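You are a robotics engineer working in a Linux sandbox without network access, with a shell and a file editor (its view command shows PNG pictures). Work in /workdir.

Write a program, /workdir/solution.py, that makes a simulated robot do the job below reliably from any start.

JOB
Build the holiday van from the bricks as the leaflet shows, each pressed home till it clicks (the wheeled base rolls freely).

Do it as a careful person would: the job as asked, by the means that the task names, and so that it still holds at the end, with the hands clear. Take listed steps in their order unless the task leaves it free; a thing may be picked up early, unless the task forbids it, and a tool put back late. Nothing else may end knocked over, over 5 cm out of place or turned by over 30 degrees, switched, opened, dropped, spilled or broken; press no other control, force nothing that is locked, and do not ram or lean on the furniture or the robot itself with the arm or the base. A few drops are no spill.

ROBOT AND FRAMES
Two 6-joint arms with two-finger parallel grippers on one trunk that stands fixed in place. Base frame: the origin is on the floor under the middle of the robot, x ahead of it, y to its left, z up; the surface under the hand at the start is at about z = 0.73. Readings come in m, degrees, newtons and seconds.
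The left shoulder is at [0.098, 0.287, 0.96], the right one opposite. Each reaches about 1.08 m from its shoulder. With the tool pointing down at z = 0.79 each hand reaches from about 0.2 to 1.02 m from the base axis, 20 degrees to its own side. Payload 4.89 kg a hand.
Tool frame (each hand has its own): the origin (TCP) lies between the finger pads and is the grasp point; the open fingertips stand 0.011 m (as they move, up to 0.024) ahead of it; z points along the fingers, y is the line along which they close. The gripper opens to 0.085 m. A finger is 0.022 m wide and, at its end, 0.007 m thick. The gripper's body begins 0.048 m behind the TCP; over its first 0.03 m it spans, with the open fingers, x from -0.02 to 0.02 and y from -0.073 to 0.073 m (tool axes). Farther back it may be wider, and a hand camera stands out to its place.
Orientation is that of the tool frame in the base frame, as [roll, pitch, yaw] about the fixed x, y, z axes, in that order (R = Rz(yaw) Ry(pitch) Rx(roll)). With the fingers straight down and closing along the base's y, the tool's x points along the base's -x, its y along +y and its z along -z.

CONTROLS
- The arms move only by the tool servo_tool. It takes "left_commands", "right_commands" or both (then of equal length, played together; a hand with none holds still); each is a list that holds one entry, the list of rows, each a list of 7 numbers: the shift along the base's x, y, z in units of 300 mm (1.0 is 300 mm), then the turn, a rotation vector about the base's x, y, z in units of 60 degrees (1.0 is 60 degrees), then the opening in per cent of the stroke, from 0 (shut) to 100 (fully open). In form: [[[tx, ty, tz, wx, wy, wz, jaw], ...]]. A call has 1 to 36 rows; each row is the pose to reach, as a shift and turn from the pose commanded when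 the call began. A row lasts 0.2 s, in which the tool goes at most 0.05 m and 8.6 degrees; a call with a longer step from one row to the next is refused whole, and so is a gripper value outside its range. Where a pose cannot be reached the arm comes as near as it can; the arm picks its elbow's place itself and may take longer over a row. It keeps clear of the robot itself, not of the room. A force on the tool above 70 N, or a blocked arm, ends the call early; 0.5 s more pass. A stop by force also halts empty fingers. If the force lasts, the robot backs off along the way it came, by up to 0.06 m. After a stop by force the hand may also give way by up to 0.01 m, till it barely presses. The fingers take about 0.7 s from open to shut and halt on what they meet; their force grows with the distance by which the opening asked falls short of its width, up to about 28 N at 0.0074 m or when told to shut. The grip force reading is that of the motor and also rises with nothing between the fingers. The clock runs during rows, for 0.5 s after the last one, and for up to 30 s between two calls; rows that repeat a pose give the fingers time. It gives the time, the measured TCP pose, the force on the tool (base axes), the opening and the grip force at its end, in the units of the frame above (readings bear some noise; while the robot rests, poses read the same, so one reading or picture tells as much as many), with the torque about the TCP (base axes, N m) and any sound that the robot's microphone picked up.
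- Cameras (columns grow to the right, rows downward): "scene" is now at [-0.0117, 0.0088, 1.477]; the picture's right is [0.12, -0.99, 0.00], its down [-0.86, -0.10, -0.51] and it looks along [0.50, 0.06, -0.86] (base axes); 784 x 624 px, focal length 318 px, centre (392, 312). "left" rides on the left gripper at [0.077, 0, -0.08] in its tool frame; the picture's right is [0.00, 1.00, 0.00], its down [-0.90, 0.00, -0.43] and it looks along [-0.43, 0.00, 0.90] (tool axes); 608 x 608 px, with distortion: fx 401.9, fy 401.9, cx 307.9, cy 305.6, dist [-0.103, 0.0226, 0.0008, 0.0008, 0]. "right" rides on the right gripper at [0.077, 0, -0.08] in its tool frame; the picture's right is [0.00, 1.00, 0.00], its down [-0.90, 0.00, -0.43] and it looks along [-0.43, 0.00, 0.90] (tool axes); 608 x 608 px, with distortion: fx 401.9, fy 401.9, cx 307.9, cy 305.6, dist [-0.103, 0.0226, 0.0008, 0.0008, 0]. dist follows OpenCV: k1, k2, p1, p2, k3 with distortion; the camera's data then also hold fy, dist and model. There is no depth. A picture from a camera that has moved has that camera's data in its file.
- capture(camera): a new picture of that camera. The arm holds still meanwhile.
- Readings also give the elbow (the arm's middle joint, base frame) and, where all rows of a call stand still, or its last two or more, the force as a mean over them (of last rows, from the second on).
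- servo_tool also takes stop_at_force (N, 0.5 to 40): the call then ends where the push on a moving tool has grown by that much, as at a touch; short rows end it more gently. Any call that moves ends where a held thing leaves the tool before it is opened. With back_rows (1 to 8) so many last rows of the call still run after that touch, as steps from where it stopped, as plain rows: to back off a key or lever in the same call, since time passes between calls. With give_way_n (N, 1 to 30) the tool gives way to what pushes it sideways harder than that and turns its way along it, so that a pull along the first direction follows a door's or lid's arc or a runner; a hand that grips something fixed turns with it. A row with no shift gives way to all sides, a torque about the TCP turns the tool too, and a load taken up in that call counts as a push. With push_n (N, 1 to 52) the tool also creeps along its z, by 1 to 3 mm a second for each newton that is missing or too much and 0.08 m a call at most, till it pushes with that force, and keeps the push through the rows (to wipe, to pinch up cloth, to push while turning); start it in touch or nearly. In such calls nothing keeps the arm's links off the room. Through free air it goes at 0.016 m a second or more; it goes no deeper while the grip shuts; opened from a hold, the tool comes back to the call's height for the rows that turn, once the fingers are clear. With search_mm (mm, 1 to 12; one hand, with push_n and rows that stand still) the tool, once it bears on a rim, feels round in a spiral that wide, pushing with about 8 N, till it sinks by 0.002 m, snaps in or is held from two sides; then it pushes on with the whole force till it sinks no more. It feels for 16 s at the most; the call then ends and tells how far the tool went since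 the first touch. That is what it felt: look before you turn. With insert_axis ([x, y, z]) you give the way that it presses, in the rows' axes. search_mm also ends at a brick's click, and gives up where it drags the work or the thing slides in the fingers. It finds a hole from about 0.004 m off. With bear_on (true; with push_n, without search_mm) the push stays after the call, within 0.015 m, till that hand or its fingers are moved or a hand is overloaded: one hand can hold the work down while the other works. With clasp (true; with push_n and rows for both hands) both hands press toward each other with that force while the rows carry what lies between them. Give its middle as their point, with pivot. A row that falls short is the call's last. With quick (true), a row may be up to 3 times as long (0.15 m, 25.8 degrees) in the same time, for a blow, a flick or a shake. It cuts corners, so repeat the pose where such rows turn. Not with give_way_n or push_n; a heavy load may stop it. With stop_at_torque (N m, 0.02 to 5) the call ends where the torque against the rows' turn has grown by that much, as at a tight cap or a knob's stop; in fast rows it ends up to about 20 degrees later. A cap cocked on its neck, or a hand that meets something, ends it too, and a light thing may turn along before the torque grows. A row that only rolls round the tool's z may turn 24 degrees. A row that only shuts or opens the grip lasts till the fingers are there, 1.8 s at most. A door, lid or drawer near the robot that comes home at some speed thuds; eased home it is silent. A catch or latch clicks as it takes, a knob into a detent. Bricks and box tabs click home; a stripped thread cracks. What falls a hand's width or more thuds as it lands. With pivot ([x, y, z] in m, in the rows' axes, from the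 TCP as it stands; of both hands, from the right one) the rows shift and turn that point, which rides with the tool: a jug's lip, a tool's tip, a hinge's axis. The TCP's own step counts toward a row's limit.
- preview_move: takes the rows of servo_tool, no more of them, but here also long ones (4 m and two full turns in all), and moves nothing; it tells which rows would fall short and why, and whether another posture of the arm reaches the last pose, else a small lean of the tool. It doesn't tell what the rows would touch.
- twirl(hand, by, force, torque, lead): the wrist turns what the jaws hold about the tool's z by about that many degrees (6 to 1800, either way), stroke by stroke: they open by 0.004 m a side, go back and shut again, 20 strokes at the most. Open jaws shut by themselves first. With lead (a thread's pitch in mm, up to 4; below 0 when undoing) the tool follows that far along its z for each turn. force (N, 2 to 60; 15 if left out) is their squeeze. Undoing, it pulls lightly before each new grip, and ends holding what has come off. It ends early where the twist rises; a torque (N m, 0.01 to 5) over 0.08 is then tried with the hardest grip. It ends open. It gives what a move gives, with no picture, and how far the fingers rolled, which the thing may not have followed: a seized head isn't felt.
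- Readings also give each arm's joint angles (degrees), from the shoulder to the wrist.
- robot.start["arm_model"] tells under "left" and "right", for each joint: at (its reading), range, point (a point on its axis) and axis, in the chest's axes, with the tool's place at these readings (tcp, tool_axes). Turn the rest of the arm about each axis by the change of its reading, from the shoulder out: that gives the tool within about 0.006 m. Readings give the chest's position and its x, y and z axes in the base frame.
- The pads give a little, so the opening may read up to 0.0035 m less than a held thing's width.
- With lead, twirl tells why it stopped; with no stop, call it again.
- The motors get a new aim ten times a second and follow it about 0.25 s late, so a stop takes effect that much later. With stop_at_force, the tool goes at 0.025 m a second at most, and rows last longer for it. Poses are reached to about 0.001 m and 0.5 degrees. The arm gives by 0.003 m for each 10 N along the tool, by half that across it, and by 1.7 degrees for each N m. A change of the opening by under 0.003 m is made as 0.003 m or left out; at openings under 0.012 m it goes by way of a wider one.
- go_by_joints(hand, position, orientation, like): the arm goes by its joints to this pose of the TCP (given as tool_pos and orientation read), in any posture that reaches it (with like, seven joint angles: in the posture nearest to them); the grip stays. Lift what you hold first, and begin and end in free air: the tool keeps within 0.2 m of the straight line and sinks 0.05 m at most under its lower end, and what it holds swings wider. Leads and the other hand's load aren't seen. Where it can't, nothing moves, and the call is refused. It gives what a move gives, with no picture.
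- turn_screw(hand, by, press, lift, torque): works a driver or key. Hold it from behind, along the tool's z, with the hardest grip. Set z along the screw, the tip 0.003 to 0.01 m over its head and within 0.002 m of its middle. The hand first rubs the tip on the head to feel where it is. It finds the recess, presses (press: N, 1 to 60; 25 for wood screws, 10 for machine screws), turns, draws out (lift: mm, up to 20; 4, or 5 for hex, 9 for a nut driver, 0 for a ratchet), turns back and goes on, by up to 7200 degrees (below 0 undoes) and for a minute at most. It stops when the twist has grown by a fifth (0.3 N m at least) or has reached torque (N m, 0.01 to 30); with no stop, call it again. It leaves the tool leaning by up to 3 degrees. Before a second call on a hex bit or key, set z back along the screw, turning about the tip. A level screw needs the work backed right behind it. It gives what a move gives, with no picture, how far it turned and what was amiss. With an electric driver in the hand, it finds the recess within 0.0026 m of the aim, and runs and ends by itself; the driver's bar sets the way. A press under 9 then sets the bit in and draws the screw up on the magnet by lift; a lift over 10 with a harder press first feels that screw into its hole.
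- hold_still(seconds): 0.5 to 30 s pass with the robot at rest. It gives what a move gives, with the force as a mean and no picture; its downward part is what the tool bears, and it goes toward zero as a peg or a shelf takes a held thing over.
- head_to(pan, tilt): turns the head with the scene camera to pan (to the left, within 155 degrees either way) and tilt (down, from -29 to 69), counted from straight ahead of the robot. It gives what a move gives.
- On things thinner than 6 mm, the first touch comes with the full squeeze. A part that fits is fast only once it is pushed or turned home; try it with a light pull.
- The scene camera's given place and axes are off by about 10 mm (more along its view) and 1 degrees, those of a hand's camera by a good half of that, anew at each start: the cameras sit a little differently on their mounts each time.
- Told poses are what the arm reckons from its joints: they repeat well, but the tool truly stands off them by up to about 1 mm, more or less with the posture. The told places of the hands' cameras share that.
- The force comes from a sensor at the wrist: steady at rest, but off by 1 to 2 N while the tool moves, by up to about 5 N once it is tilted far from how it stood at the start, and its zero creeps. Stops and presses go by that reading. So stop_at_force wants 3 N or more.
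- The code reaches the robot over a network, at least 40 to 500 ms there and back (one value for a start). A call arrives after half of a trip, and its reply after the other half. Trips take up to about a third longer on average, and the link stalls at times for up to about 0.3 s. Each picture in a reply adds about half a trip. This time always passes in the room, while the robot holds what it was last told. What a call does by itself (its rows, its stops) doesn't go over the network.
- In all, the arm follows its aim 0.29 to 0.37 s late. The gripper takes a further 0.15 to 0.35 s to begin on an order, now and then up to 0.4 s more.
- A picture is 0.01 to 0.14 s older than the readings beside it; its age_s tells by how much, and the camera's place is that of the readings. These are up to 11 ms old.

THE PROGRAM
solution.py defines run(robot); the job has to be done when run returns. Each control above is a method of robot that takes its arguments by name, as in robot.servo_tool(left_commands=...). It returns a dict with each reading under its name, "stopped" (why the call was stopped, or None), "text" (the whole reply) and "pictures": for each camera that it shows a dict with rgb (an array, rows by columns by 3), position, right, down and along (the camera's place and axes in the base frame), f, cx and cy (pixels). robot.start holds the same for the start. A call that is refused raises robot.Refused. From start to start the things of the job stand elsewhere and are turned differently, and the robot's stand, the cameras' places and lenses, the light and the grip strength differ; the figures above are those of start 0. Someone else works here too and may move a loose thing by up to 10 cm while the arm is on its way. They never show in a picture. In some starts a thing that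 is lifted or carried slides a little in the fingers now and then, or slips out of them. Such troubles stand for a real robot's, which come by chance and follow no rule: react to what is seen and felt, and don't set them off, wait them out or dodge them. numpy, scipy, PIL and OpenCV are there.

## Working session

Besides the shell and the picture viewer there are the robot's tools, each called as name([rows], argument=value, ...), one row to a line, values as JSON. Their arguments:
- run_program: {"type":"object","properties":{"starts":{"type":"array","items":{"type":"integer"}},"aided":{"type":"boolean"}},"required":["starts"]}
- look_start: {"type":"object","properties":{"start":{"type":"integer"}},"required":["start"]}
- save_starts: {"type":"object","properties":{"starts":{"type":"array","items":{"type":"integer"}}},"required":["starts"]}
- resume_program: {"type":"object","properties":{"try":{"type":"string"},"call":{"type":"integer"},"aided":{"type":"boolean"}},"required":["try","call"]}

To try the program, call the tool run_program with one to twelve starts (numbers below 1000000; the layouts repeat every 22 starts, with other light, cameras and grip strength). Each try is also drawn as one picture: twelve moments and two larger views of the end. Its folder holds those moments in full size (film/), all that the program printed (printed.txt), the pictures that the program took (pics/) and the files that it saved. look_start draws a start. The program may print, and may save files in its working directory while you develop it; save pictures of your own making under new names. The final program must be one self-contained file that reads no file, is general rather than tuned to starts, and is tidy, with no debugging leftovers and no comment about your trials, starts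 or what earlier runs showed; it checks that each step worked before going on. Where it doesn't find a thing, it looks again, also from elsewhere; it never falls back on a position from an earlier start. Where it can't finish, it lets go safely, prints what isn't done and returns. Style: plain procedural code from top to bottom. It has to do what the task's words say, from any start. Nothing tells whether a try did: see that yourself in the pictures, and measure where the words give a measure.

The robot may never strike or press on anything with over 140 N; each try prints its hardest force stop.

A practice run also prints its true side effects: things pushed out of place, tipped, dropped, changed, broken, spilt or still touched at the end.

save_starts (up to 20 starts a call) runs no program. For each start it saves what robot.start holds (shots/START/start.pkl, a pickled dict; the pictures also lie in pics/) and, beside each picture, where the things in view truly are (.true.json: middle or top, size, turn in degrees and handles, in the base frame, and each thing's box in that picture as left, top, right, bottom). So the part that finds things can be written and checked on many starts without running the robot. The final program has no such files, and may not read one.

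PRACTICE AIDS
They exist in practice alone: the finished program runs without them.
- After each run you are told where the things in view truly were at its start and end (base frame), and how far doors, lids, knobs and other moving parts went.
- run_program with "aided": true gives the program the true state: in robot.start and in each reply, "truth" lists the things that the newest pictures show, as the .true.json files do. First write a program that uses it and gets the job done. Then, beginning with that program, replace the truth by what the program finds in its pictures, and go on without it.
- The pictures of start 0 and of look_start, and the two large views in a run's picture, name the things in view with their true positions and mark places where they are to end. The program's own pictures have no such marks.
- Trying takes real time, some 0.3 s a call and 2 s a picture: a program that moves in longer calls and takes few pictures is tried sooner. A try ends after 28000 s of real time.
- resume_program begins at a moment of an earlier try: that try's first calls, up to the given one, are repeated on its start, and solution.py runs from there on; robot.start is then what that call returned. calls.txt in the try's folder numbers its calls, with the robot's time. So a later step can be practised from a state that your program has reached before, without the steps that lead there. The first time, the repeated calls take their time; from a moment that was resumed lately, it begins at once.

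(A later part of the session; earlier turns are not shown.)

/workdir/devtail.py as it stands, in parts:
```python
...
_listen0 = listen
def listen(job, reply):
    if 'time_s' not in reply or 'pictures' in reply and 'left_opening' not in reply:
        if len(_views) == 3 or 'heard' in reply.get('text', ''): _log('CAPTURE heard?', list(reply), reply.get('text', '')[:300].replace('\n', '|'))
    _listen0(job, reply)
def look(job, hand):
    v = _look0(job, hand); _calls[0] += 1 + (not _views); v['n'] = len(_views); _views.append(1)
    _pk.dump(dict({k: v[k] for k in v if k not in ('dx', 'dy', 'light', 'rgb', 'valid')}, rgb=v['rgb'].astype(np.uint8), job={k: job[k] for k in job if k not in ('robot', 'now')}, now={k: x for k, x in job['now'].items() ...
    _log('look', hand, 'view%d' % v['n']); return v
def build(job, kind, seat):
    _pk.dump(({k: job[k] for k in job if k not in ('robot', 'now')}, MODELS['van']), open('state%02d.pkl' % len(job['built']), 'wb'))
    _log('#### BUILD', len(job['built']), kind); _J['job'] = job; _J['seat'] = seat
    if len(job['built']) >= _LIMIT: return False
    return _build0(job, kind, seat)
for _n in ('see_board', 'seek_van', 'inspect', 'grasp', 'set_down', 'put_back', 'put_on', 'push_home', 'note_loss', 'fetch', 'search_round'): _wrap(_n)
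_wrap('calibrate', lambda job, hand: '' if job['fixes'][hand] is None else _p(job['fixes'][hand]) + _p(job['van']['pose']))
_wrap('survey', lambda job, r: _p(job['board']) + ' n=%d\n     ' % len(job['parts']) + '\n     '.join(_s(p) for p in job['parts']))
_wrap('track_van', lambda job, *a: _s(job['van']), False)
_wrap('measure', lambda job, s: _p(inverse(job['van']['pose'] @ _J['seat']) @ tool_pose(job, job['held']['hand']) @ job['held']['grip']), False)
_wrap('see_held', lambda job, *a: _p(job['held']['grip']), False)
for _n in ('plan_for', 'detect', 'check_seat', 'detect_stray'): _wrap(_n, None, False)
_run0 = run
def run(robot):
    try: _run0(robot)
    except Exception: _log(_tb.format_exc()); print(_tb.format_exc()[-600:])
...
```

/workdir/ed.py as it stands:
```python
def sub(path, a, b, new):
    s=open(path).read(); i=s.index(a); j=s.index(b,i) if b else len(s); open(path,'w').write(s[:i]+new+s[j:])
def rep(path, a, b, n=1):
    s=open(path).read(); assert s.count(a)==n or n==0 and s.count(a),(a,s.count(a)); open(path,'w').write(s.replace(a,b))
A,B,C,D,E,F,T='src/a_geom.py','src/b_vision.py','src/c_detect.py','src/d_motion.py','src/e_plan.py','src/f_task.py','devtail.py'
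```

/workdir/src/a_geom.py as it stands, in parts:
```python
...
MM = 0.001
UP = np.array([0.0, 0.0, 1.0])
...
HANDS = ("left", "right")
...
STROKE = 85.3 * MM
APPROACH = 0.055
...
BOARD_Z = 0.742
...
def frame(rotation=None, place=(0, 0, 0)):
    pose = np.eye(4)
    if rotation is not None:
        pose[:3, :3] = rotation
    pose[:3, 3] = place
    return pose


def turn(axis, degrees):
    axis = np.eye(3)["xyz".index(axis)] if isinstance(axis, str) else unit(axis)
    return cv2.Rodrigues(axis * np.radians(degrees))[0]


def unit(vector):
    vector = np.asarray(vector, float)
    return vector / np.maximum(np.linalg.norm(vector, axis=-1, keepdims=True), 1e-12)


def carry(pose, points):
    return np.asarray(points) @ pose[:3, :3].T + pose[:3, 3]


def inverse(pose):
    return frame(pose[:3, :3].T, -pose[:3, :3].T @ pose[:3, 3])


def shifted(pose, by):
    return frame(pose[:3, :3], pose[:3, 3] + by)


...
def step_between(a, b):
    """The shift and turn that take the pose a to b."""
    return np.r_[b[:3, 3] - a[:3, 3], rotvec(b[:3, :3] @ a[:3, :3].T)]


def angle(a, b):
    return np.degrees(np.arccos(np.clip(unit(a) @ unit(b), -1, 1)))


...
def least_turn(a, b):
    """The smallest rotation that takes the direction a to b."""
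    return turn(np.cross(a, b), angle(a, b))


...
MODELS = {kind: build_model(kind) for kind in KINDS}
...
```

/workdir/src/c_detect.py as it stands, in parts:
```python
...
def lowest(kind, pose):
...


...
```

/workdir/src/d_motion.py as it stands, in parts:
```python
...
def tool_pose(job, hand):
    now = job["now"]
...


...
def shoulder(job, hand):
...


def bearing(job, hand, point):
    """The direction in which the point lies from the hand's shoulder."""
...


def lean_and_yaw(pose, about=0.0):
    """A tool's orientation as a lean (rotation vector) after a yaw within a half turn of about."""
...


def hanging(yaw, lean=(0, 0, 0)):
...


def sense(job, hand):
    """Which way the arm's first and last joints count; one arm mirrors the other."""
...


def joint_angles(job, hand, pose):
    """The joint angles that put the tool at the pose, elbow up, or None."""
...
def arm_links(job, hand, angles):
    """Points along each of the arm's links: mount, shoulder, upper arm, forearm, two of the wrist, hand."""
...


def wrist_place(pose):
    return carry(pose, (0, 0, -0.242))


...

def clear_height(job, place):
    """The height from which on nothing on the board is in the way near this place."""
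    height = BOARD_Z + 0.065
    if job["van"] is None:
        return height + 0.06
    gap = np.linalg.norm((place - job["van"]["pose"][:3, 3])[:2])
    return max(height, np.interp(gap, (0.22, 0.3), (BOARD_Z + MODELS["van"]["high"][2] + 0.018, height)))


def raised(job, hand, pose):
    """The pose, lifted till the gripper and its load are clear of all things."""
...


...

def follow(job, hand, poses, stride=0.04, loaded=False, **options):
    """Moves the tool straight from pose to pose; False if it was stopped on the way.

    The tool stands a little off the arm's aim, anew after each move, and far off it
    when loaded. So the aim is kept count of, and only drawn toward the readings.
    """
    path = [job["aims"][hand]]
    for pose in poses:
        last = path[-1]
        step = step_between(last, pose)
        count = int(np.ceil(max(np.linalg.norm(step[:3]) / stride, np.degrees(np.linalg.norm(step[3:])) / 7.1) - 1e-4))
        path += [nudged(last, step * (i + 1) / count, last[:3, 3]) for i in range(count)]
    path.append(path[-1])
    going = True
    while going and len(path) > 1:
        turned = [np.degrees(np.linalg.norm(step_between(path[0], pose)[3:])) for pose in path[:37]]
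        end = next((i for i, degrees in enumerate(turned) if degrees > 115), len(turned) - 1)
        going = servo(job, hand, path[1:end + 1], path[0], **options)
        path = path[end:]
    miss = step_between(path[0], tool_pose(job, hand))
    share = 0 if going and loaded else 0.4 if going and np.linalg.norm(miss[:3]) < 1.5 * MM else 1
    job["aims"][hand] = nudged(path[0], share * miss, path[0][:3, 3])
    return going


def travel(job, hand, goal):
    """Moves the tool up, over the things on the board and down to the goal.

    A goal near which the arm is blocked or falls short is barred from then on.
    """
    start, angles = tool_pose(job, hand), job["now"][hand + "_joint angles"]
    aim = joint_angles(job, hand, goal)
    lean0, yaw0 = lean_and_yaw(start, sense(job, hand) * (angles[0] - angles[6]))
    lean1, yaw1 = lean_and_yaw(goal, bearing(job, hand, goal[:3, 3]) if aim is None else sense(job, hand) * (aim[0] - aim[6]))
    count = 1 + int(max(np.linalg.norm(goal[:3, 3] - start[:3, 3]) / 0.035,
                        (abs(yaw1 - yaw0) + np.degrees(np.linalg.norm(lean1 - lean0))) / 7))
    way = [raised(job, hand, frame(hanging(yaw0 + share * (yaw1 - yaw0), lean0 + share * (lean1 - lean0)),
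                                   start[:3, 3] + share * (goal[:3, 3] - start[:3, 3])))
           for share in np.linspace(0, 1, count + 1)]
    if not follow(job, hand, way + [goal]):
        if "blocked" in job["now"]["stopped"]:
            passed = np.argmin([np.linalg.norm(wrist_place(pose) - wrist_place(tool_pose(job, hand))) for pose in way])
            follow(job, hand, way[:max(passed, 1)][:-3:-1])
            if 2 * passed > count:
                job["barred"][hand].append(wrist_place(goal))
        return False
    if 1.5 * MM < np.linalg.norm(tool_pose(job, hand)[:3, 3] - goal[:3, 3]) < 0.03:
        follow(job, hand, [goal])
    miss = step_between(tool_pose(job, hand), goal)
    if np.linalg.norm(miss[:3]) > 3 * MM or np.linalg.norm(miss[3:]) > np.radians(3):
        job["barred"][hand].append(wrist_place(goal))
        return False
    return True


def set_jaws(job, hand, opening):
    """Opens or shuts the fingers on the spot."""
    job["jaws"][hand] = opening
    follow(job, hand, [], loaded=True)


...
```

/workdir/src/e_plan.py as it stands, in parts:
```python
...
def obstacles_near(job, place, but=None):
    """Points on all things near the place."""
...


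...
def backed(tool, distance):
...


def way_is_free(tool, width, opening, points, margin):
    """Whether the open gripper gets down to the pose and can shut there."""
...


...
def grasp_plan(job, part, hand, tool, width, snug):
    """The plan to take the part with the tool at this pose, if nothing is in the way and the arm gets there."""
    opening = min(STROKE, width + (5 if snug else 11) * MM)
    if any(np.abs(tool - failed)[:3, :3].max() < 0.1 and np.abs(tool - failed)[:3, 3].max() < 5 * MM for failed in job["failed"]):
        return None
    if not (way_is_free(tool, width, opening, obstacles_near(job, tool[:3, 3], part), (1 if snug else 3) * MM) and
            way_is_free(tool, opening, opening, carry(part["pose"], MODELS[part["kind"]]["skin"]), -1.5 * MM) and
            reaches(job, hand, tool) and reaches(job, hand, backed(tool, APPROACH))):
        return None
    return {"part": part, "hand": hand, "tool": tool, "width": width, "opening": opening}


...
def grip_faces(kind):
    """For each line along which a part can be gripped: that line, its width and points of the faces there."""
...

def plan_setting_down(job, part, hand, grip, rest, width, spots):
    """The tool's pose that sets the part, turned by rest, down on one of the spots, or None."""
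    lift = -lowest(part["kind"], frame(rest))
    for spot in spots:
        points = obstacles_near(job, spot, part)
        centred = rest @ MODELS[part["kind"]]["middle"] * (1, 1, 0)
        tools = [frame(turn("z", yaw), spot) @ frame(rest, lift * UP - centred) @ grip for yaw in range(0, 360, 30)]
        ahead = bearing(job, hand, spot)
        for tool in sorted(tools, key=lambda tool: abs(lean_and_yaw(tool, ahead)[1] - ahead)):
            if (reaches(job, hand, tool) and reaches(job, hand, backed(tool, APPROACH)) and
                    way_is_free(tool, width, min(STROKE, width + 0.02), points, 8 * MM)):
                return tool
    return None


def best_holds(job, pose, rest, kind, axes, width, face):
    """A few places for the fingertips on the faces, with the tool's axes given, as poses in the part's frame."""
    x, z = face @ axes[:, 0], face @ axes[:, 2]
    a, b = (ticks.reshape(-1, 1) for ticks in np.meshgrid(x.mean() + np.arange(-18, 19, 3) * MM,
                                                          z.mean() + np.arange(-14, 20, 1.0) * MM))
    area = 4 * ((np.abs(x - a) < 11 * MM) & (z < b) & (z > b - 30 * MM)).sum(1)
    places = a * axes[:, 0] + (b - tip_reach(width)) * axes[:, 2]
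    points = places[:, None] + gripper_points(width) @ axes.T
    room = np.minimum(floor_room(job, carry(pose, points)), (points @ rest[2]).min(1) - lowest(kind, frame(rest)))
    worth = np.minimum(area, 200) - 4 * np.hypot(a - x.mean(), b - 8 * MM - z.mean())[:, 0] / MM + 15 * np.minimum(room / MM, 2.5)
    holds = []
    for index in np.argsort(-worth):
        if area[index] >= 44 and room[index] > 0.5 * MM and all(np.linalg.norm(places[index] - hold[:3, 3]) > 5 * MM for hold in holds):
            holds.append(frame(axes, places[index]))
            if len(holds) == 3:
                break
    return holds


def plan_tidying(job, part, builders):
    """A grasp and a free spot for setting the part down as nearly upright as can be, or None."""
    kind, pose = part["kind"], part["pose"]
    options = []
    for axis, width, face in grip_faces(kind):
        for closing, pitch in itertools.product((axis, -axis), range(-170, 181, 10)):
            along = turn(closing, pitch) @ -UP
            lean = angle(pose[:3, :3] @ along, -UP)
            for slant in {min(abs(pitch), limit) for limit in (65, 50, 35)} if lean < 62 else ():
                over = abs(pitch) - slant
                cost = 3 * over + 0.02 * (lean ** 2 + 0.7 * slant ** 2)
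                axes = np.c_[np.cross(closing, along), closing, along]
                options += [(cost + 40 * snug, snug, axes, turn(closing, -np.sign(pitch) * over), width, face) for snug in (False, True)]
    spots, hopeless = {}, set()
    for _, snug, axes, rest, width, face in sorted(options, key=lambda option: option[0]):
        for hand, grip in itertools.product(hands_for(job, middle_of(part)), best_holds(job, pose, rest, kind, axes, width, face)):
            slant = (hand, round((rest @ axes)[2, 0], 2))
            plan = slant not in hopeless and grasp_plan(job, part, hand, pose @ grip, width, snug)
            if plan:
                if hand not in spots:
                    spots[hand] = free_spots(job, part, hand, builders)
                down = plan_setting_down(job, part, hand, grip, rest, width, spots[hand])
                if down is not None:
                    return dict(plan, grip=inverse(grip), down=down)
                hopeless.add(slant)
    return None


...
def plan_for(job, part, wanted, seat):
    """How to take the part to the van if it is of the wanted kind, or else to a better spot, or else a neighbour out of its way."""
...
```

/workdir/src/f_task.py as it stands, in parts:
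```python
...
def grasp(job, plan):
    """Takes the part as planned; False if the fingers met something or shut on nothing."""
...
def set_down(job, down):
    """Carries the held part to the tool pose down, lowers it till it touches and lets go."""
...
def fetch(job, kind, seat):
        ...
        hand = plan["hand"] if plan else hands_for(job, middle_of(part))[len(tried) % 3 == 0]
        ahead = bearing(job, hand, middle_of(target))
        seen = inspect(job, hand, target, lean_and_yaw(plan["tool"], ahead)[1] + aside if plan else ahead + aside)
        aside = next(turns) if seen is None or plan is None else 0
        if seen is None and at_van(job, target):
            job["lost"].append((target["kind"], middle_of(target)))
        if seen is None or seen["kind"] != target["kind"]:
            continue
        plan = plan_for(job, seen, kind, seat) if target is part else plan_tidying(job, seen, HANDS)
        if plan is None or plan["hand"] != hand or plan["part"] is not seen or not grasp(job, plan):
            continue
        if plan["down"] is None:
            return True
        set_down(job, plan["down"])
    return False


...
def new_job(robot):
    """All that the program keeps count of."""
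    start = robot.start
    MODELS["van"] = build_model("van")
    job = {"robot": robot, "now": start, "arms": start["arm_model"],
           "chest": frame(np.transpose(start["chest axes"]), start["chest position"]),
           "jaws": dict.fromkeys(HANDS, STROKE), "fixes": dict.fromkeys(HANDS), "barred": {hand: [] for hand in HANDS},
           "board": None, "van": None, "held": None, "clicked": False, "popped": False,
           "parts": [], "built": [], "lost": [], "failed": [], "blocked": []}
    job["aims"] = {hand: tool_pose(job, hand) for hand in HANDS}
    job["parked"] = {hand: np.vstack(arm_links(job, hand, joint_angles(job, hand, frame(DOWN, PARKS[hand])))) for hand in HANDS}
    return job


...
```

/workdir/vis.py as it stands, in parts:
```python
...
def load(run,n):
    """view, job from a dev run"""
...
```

```bash
cd /workdir && python3 - <<'E'
import pickle,glob,re
L=[t for f in sorted(glob.glob('/workdir/runs/019*/prev.pkl')) for h,p,t in pickle.load(open(f,'rb'))[0] if 'short' in t]
print(sorted(L,key=lambda t:-len(t.split('(')[0]))[0][:200]); print(sum('20 (row' in t for t in L),len(L)); print([t[:120] for t in L if '20 (row' not in t][:4])
E
python3 - <<'E'
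from ed import *
# reach model
sub(D,'def wrist_place(pose):','def clear_height','''def wrist_and_camera(pose):
    return carry(pose, [(0, 0, -0.242), (0.085, 0, -0.1)])


def apart(a, b):
    """How far the wrist or the camera moves between two poses of the tool."""
    return np.linalg.norm(wrist_and_camera(a) - wrist_and_camera(b), axis=1).max()


def reaches(job, hand, pose, bend=22):
    """Whether the arm gets there with the elbow bent and its links clear of all things and of the other arm.

    The wrist has to stay about over the board: a wall stands close to its right
    end, and a chest of drawers behind its left end.
    """
    if any(apart(pose, barred) < 0.04 for barred in job["barred"][hand]):
        return False
    angles = joint_angles(job, hand, pose)
    if angles is None or angles[3] < bend or not 20 < angles[5] < 160:
        return False
    links = arm_links(job, hand, angles)
    outer = np.r_[links[4:6, 0], wrist_and_camera(pose)]
    x, y, z = carry(inverse(job["board"]), outer).T
    inside = (x < 0.2) & (y > -0.525) & (y < 0.61) & (x + y < 0.7) & ((x < 0.11) | (y < 0.37) | (z > 0.29))
    high = z[:3] > 0.045 + np.array([clear_height(job, place) for place in outer[:3]]) - BOARD_Z
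    return inside.all() and high.all() and cdist(np.vstack(links[3:]), job["parked"][HANDS[hand == "left"]]).min() > 0.18


''')
sub(D,'def listen(job, reply):','def follow(','''def listen(job, reply):
    """Counts the clicks of parts that go home, less the pops of parts that come loose."""
    for line in reply.get("text", "").splitlines():
        if line.startswith("heard"):
            job["clicks"] += line.count("click") - line.count("pop")
            job["popped"] |= "pop" in line


def commands(job, hand, poses, start):
    """The rows that run the tool through the poses, counted from the pose start."""
    steps = np.array([step_between(start, pose) for pose in poses]) / np.repeat([0.3, np.radians(60)], 3)
    jaws = float(np.clip(100 * job["jaws"][hand] / STROKE, 0, 100))
    return {hand + "_commands": [[step + [jaws] for step in steps.tolist()]]}


def servo(job, hand, poses, start, **options):
    """One call that runs the tool through the poses; False if it was stopped."""
    job["now"] = job["robot"].servo_tool(**commands(job, hand, poses, start), **options)
    listen(job, job["now"])
    return not job["now"]["stopped"]


''')
rep(D,'''    """Moves the tool straight from pose to pose; False if it was stopped on the way.''','''    """Moves the tool straight from pose to pose; False if it was stopped or fell well short on the way.''')
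rep(D,'''        path = path[end:]
    miss = step_between(path[0], tool_pose(job, hand))
''','''        path = path[end:]
        miss = step_between(path[0], tool_pose(job, hand))
        going = going and (loaded or np.linalg.norm(miss[:3]) < 0.01 and np.linalg.norm(miss[3:]) < np.radians(6))
''')
sub(D,'def travel(job, hand, goal):','def set_jaws','''def way_to(job, hand, goal):
    """The poses by which the tool goes up, over the things on the board and down to the goal."""
    start, angles = tool_pose(job, hand), job["now"][hand + "_joint angles"]
    aim = joint_angles(job, hand, goal)
    lean0, yaw0 = lean_and_yaw(start, sense(job, hand) * (angles[0] - angles[6]))
    lean1, yaw1 = lean_and_yaw(goal, bearing(job, hand, goal[:3, 3]) if aim is None else sense(job, hand) * (aim[0] - aim[6]))
    count = 1 + int(max(np.linalg.norm(goal[:3, 3] - start[:3, 3]) / 0.035,
                        (abs(yaw1 - yaw0) + np.degrees(np.linalg.norm(lean1 - lean0))) / 7))
    return [raised(job, hand, frame(hanging(yaw0 + share * (yaw1 - yaw0), lean0 + share * (lean1 - lean0)),
                                    start[:3, 3] + share * (goal[:3, 3] - start[:3, 3])))
            for share in np.linspace(0, 1, count + 1)] + [goal]


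def gets_to(job, hand, goal):
    """Asks the robot whether the tool gets to the goal and a little lower; if not, the goal is barred from then on."""
    way = way_to(job, hand, goal)
    poses = way[:-1][::1 + len(way) // 24] + [goal, shifted(goal, -4 * MM * UP)]
    preview = job["robot"].preview_move(**commands(job, hand, poses, job["aims"][hand]))
    listen(job, preview)
    if "fall short" in preview["text"]:
        job["barred"][hand].append(goal)
    return "fall short" not in preview["text"]


def travel(job, hand, goal, detour=True):
    """Moves the tool to the goal; one near which the arm is blocked or falls short is barred from then on."""
    way = way_to(job, hand, goal)
    follow(job, hand, way)
    here, stopped = tool_pose(job, hand), job["now"]["stopped"]
    gaps = [apart(here, pose) for pose in way]
    if stopped:
        if "blocked" in stopped:
            follow(job, hand, way[:max(np.argmin(gaps), 1)][:-3:-1])
            job["barred"][hand] += [goal] if gaps[-1] < gaps[0] else []
        return False
    if gaps[-1] > 0.06 and detour:
        outward = 0.06 * unit((here[:3, 3] - shoulder(job, hand)) * (1, 1, 0))
        upright_ = frame(least_turn(here[:3, 2], -UP) @ here[:3, :3], here[:3, 3] + outward)
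        follow(job, hand, way_to(job, hand, raised(job, hand, upright_)))
        return not job["now"]["stopped"] and travel(job, hand, goal, False)
    if 1.5 * MM < np.linalg.norm(here[:3, 3] - goal[:3, 3]) < 0.03:
        follow(job, hand, [goal])
    miss = step_between(tool_pose(job, hand), goal)
    if np.linalg.norm(miss[:3]) > 3 * MM or np.linalg.norm(miss[3:]) > np.radians(3):
        job["barred"][hand].append(goal)
        return False
    return True


''')
rep(D,'upright_','clear',2)
# tidying
sub(E,'def plan_setting_down','def best_holds','''def plan_setting_down(job, part, hand, grip, rest, width, spots):
    """The tool's pose that sets the part, turned by rest, down on one of the spots, or None.

    A part that is left on its side has to point where a slanting hand has room to set it upright next.
    """
    lift = -lowest(part["kind"], frame(rest))
    for spot in spots:
        points = obstacles_near(job, spot, part)
        centred = rest @ MODELS[part["kind"]]["middle"] * (1, 1, 0)
        tools = [frame(turn("z", yaw), spot) @ frame(rest, lift * UP - centred) @ grip for yaw in range(0, 360, 30)]
        ahead = bearing(job, hand, spot)
        for tool in sorted(tools, key=lambda tool: abs(lean_and_yaw(tool, ahead)[1] - ahead)):
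            poses, top = [tool], (tool @ inverse(grip))[:3, 2]
            if abs(top[2]) < 0.3:
                poses.append(frame(least_turn(tool[:3, 2], -unit(top + UP)) @ tool[:3, :3], tool[:3, 3]))
            if all(reaches(job, hand, pose) and reaches(job, hand, backed(pose, APPROACH)) and
                   way_is_free(pose, width, min(STROKE, width + 0.02), points, 8 * MM) for pose in poses):
                return tool
    return None


''')
sub(E,'def plan_tidying','    spots, hopeless','''def plan_tidying(job, part, builders):
    """A grasp and a free spot for setting the part down upright or else on its side, or None.

    The part may be let go leaning over, but by less than would tip it.
    """
    kind, pose = part["kind"], part["pose"]
    high, options = MODELS[kind]["high"], []
    for axis, width, face in grip_faces(kind):
        steady = np.degrees(np.arctan2(np.abs(np.cross(UP, axis)[:2] * high[:2]).max(), 0.55 * high[2])) - 8
        for closing, pitch in itertools.product((axis, -axis), range(-170, 181, 10)):
            along = turn(closing, pitch) @ -UP
            lean = angle(pose[:3, :3] @ along, -UP)
            overs = {max(abs(pitch) - slant, 0) for slant in (65, 50, 35) if abs(pitch) - slant < steady}
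            overs |= {90} if 60 < abs(pitch) <= 150 else set()
            for over in overs if lean < 62 else ():
                cost = 3 * over + 0.02 * (lean ** 2 + 0.7 * (abs(pitch) - over) ** 2)
                axes = np.c_[np.cross(closing, along), closing, along]
                options += [(cost + 40 * snug, snug, axes, turn(closing, -np.sign(pitch) * over), width, face) for snug in (False, True)]
''')
rep(E,'''            slant = (hand, round((rest @ axes)[2, 0], 2))''','''            slant = (hand, round((rest @ axes)[2, 0], 2), rest[2, 2] < 0.1)''')
# task
rep(F,'''        plan = plan_for(job, seen, kind, seat) if target is part else plan_tidying(job, seen, HANDS)
        if plan is None or plan["hand"] != hand or plan["part"] is not seen or not grasp(job, plan):
            continue
        if plan["down"] is None:
            return True
        set_down(job, plan["down"])
''','''        for _ in range(12):
            plan = plan_for(job, seen, kind, seat) if target is part else plan_tidying(job, seen, HANDS)
            apt = plan is not None and plan["hand"] == hand and plan["part"] is seen
            if not apt or all(gets_to(job, hand, pose) for pose in (plan["tool"], plan["down"]) if pose is not None):
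                break
        if not apt or not grasp(job, plan):
            continue
        if plan["down"] is None:
            return True
        job["spent"].append(plan["tool"])
        set_down(job, plan["down"])
''')
rep(F,'job["failed"]','job["spent"]'); rep(F,'"failed": []','"spent": []')
rep(E,'''    if any(np.abs(tool - failed)[:3, :3].max() < 0.1 and np.abs(tool - failed)[:3, 3].max() < 5 * MM for failed in job["failed"]):''',
'''    if any(np.abs(tool - spent)[:3, :3].max() < 0.1 and np.abs(tool - spent)[:3, 3].max() < 5 * MM for spent in job["spent"]):''')
rep(E,'''    """The plan to take the part with the tool at this pose, if nothing is in the way and the arm gets there."""''',
'''    """The plan to take the part with the tool at this pose, if that is untried, nothing is in the way and the arm gets there."""''')
E
grep -n 'clicked' src/*.py devtail.py
```

```text
left hand would fall short: row 12, 13, 14, 15, 16, 17, 18, 19, 20 (row 12: the arm would meet the robot's body; short by 0.003 m and 2.0 degrees; no clear posture reaches the last pose from here; it 
227 230
['right hand would fall short: row 17 (row 17: the arm would meet the other arm; short by 0.023 m and 199.0 degrees; anoth', 'left hand would fall short: row 18 (row 18: the arm would meet the other arm; short by 0.026 m and 227.0 degrees; anothe', 'left hand would fall short: row 19 (row 19: the arm would meet the other arm; short by 0.033 m and 264.0 degrees; anothe']
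src/f_task.py:406:    misses, force, pressed, caught, job["clicked"] = 0, 0, False, False, False
src/f_task.py:407:    while amiss is None and not job["clicked"]:
src/f_task.py:411:        if amiss or job["clicked"]:
src/f_task.py:439:    if job["clicked"] or amiss and pressed and still_held(job) and not comes_free(job):
src/f_task.py:455:            if (job["popped"] or not job["clicked"]) and tool_pose(job, hand)[2, 3] > home[2, 3] - 3 * MM:
src/f_task.py:461:    return job["clicked"] or abs(height) < 1.4 * MM
src/f_task.py:529:    if job["clicked"] and not job["popped"]:
src/f_task.py:531:    there = job["clicked"] or sits is None or np.abs(sits[:2, 3]).max() < 3.5 * MM
src/f_task.py:587:           "board": None, "van": None, "held": None, "clicked": False, "popped": False,
```

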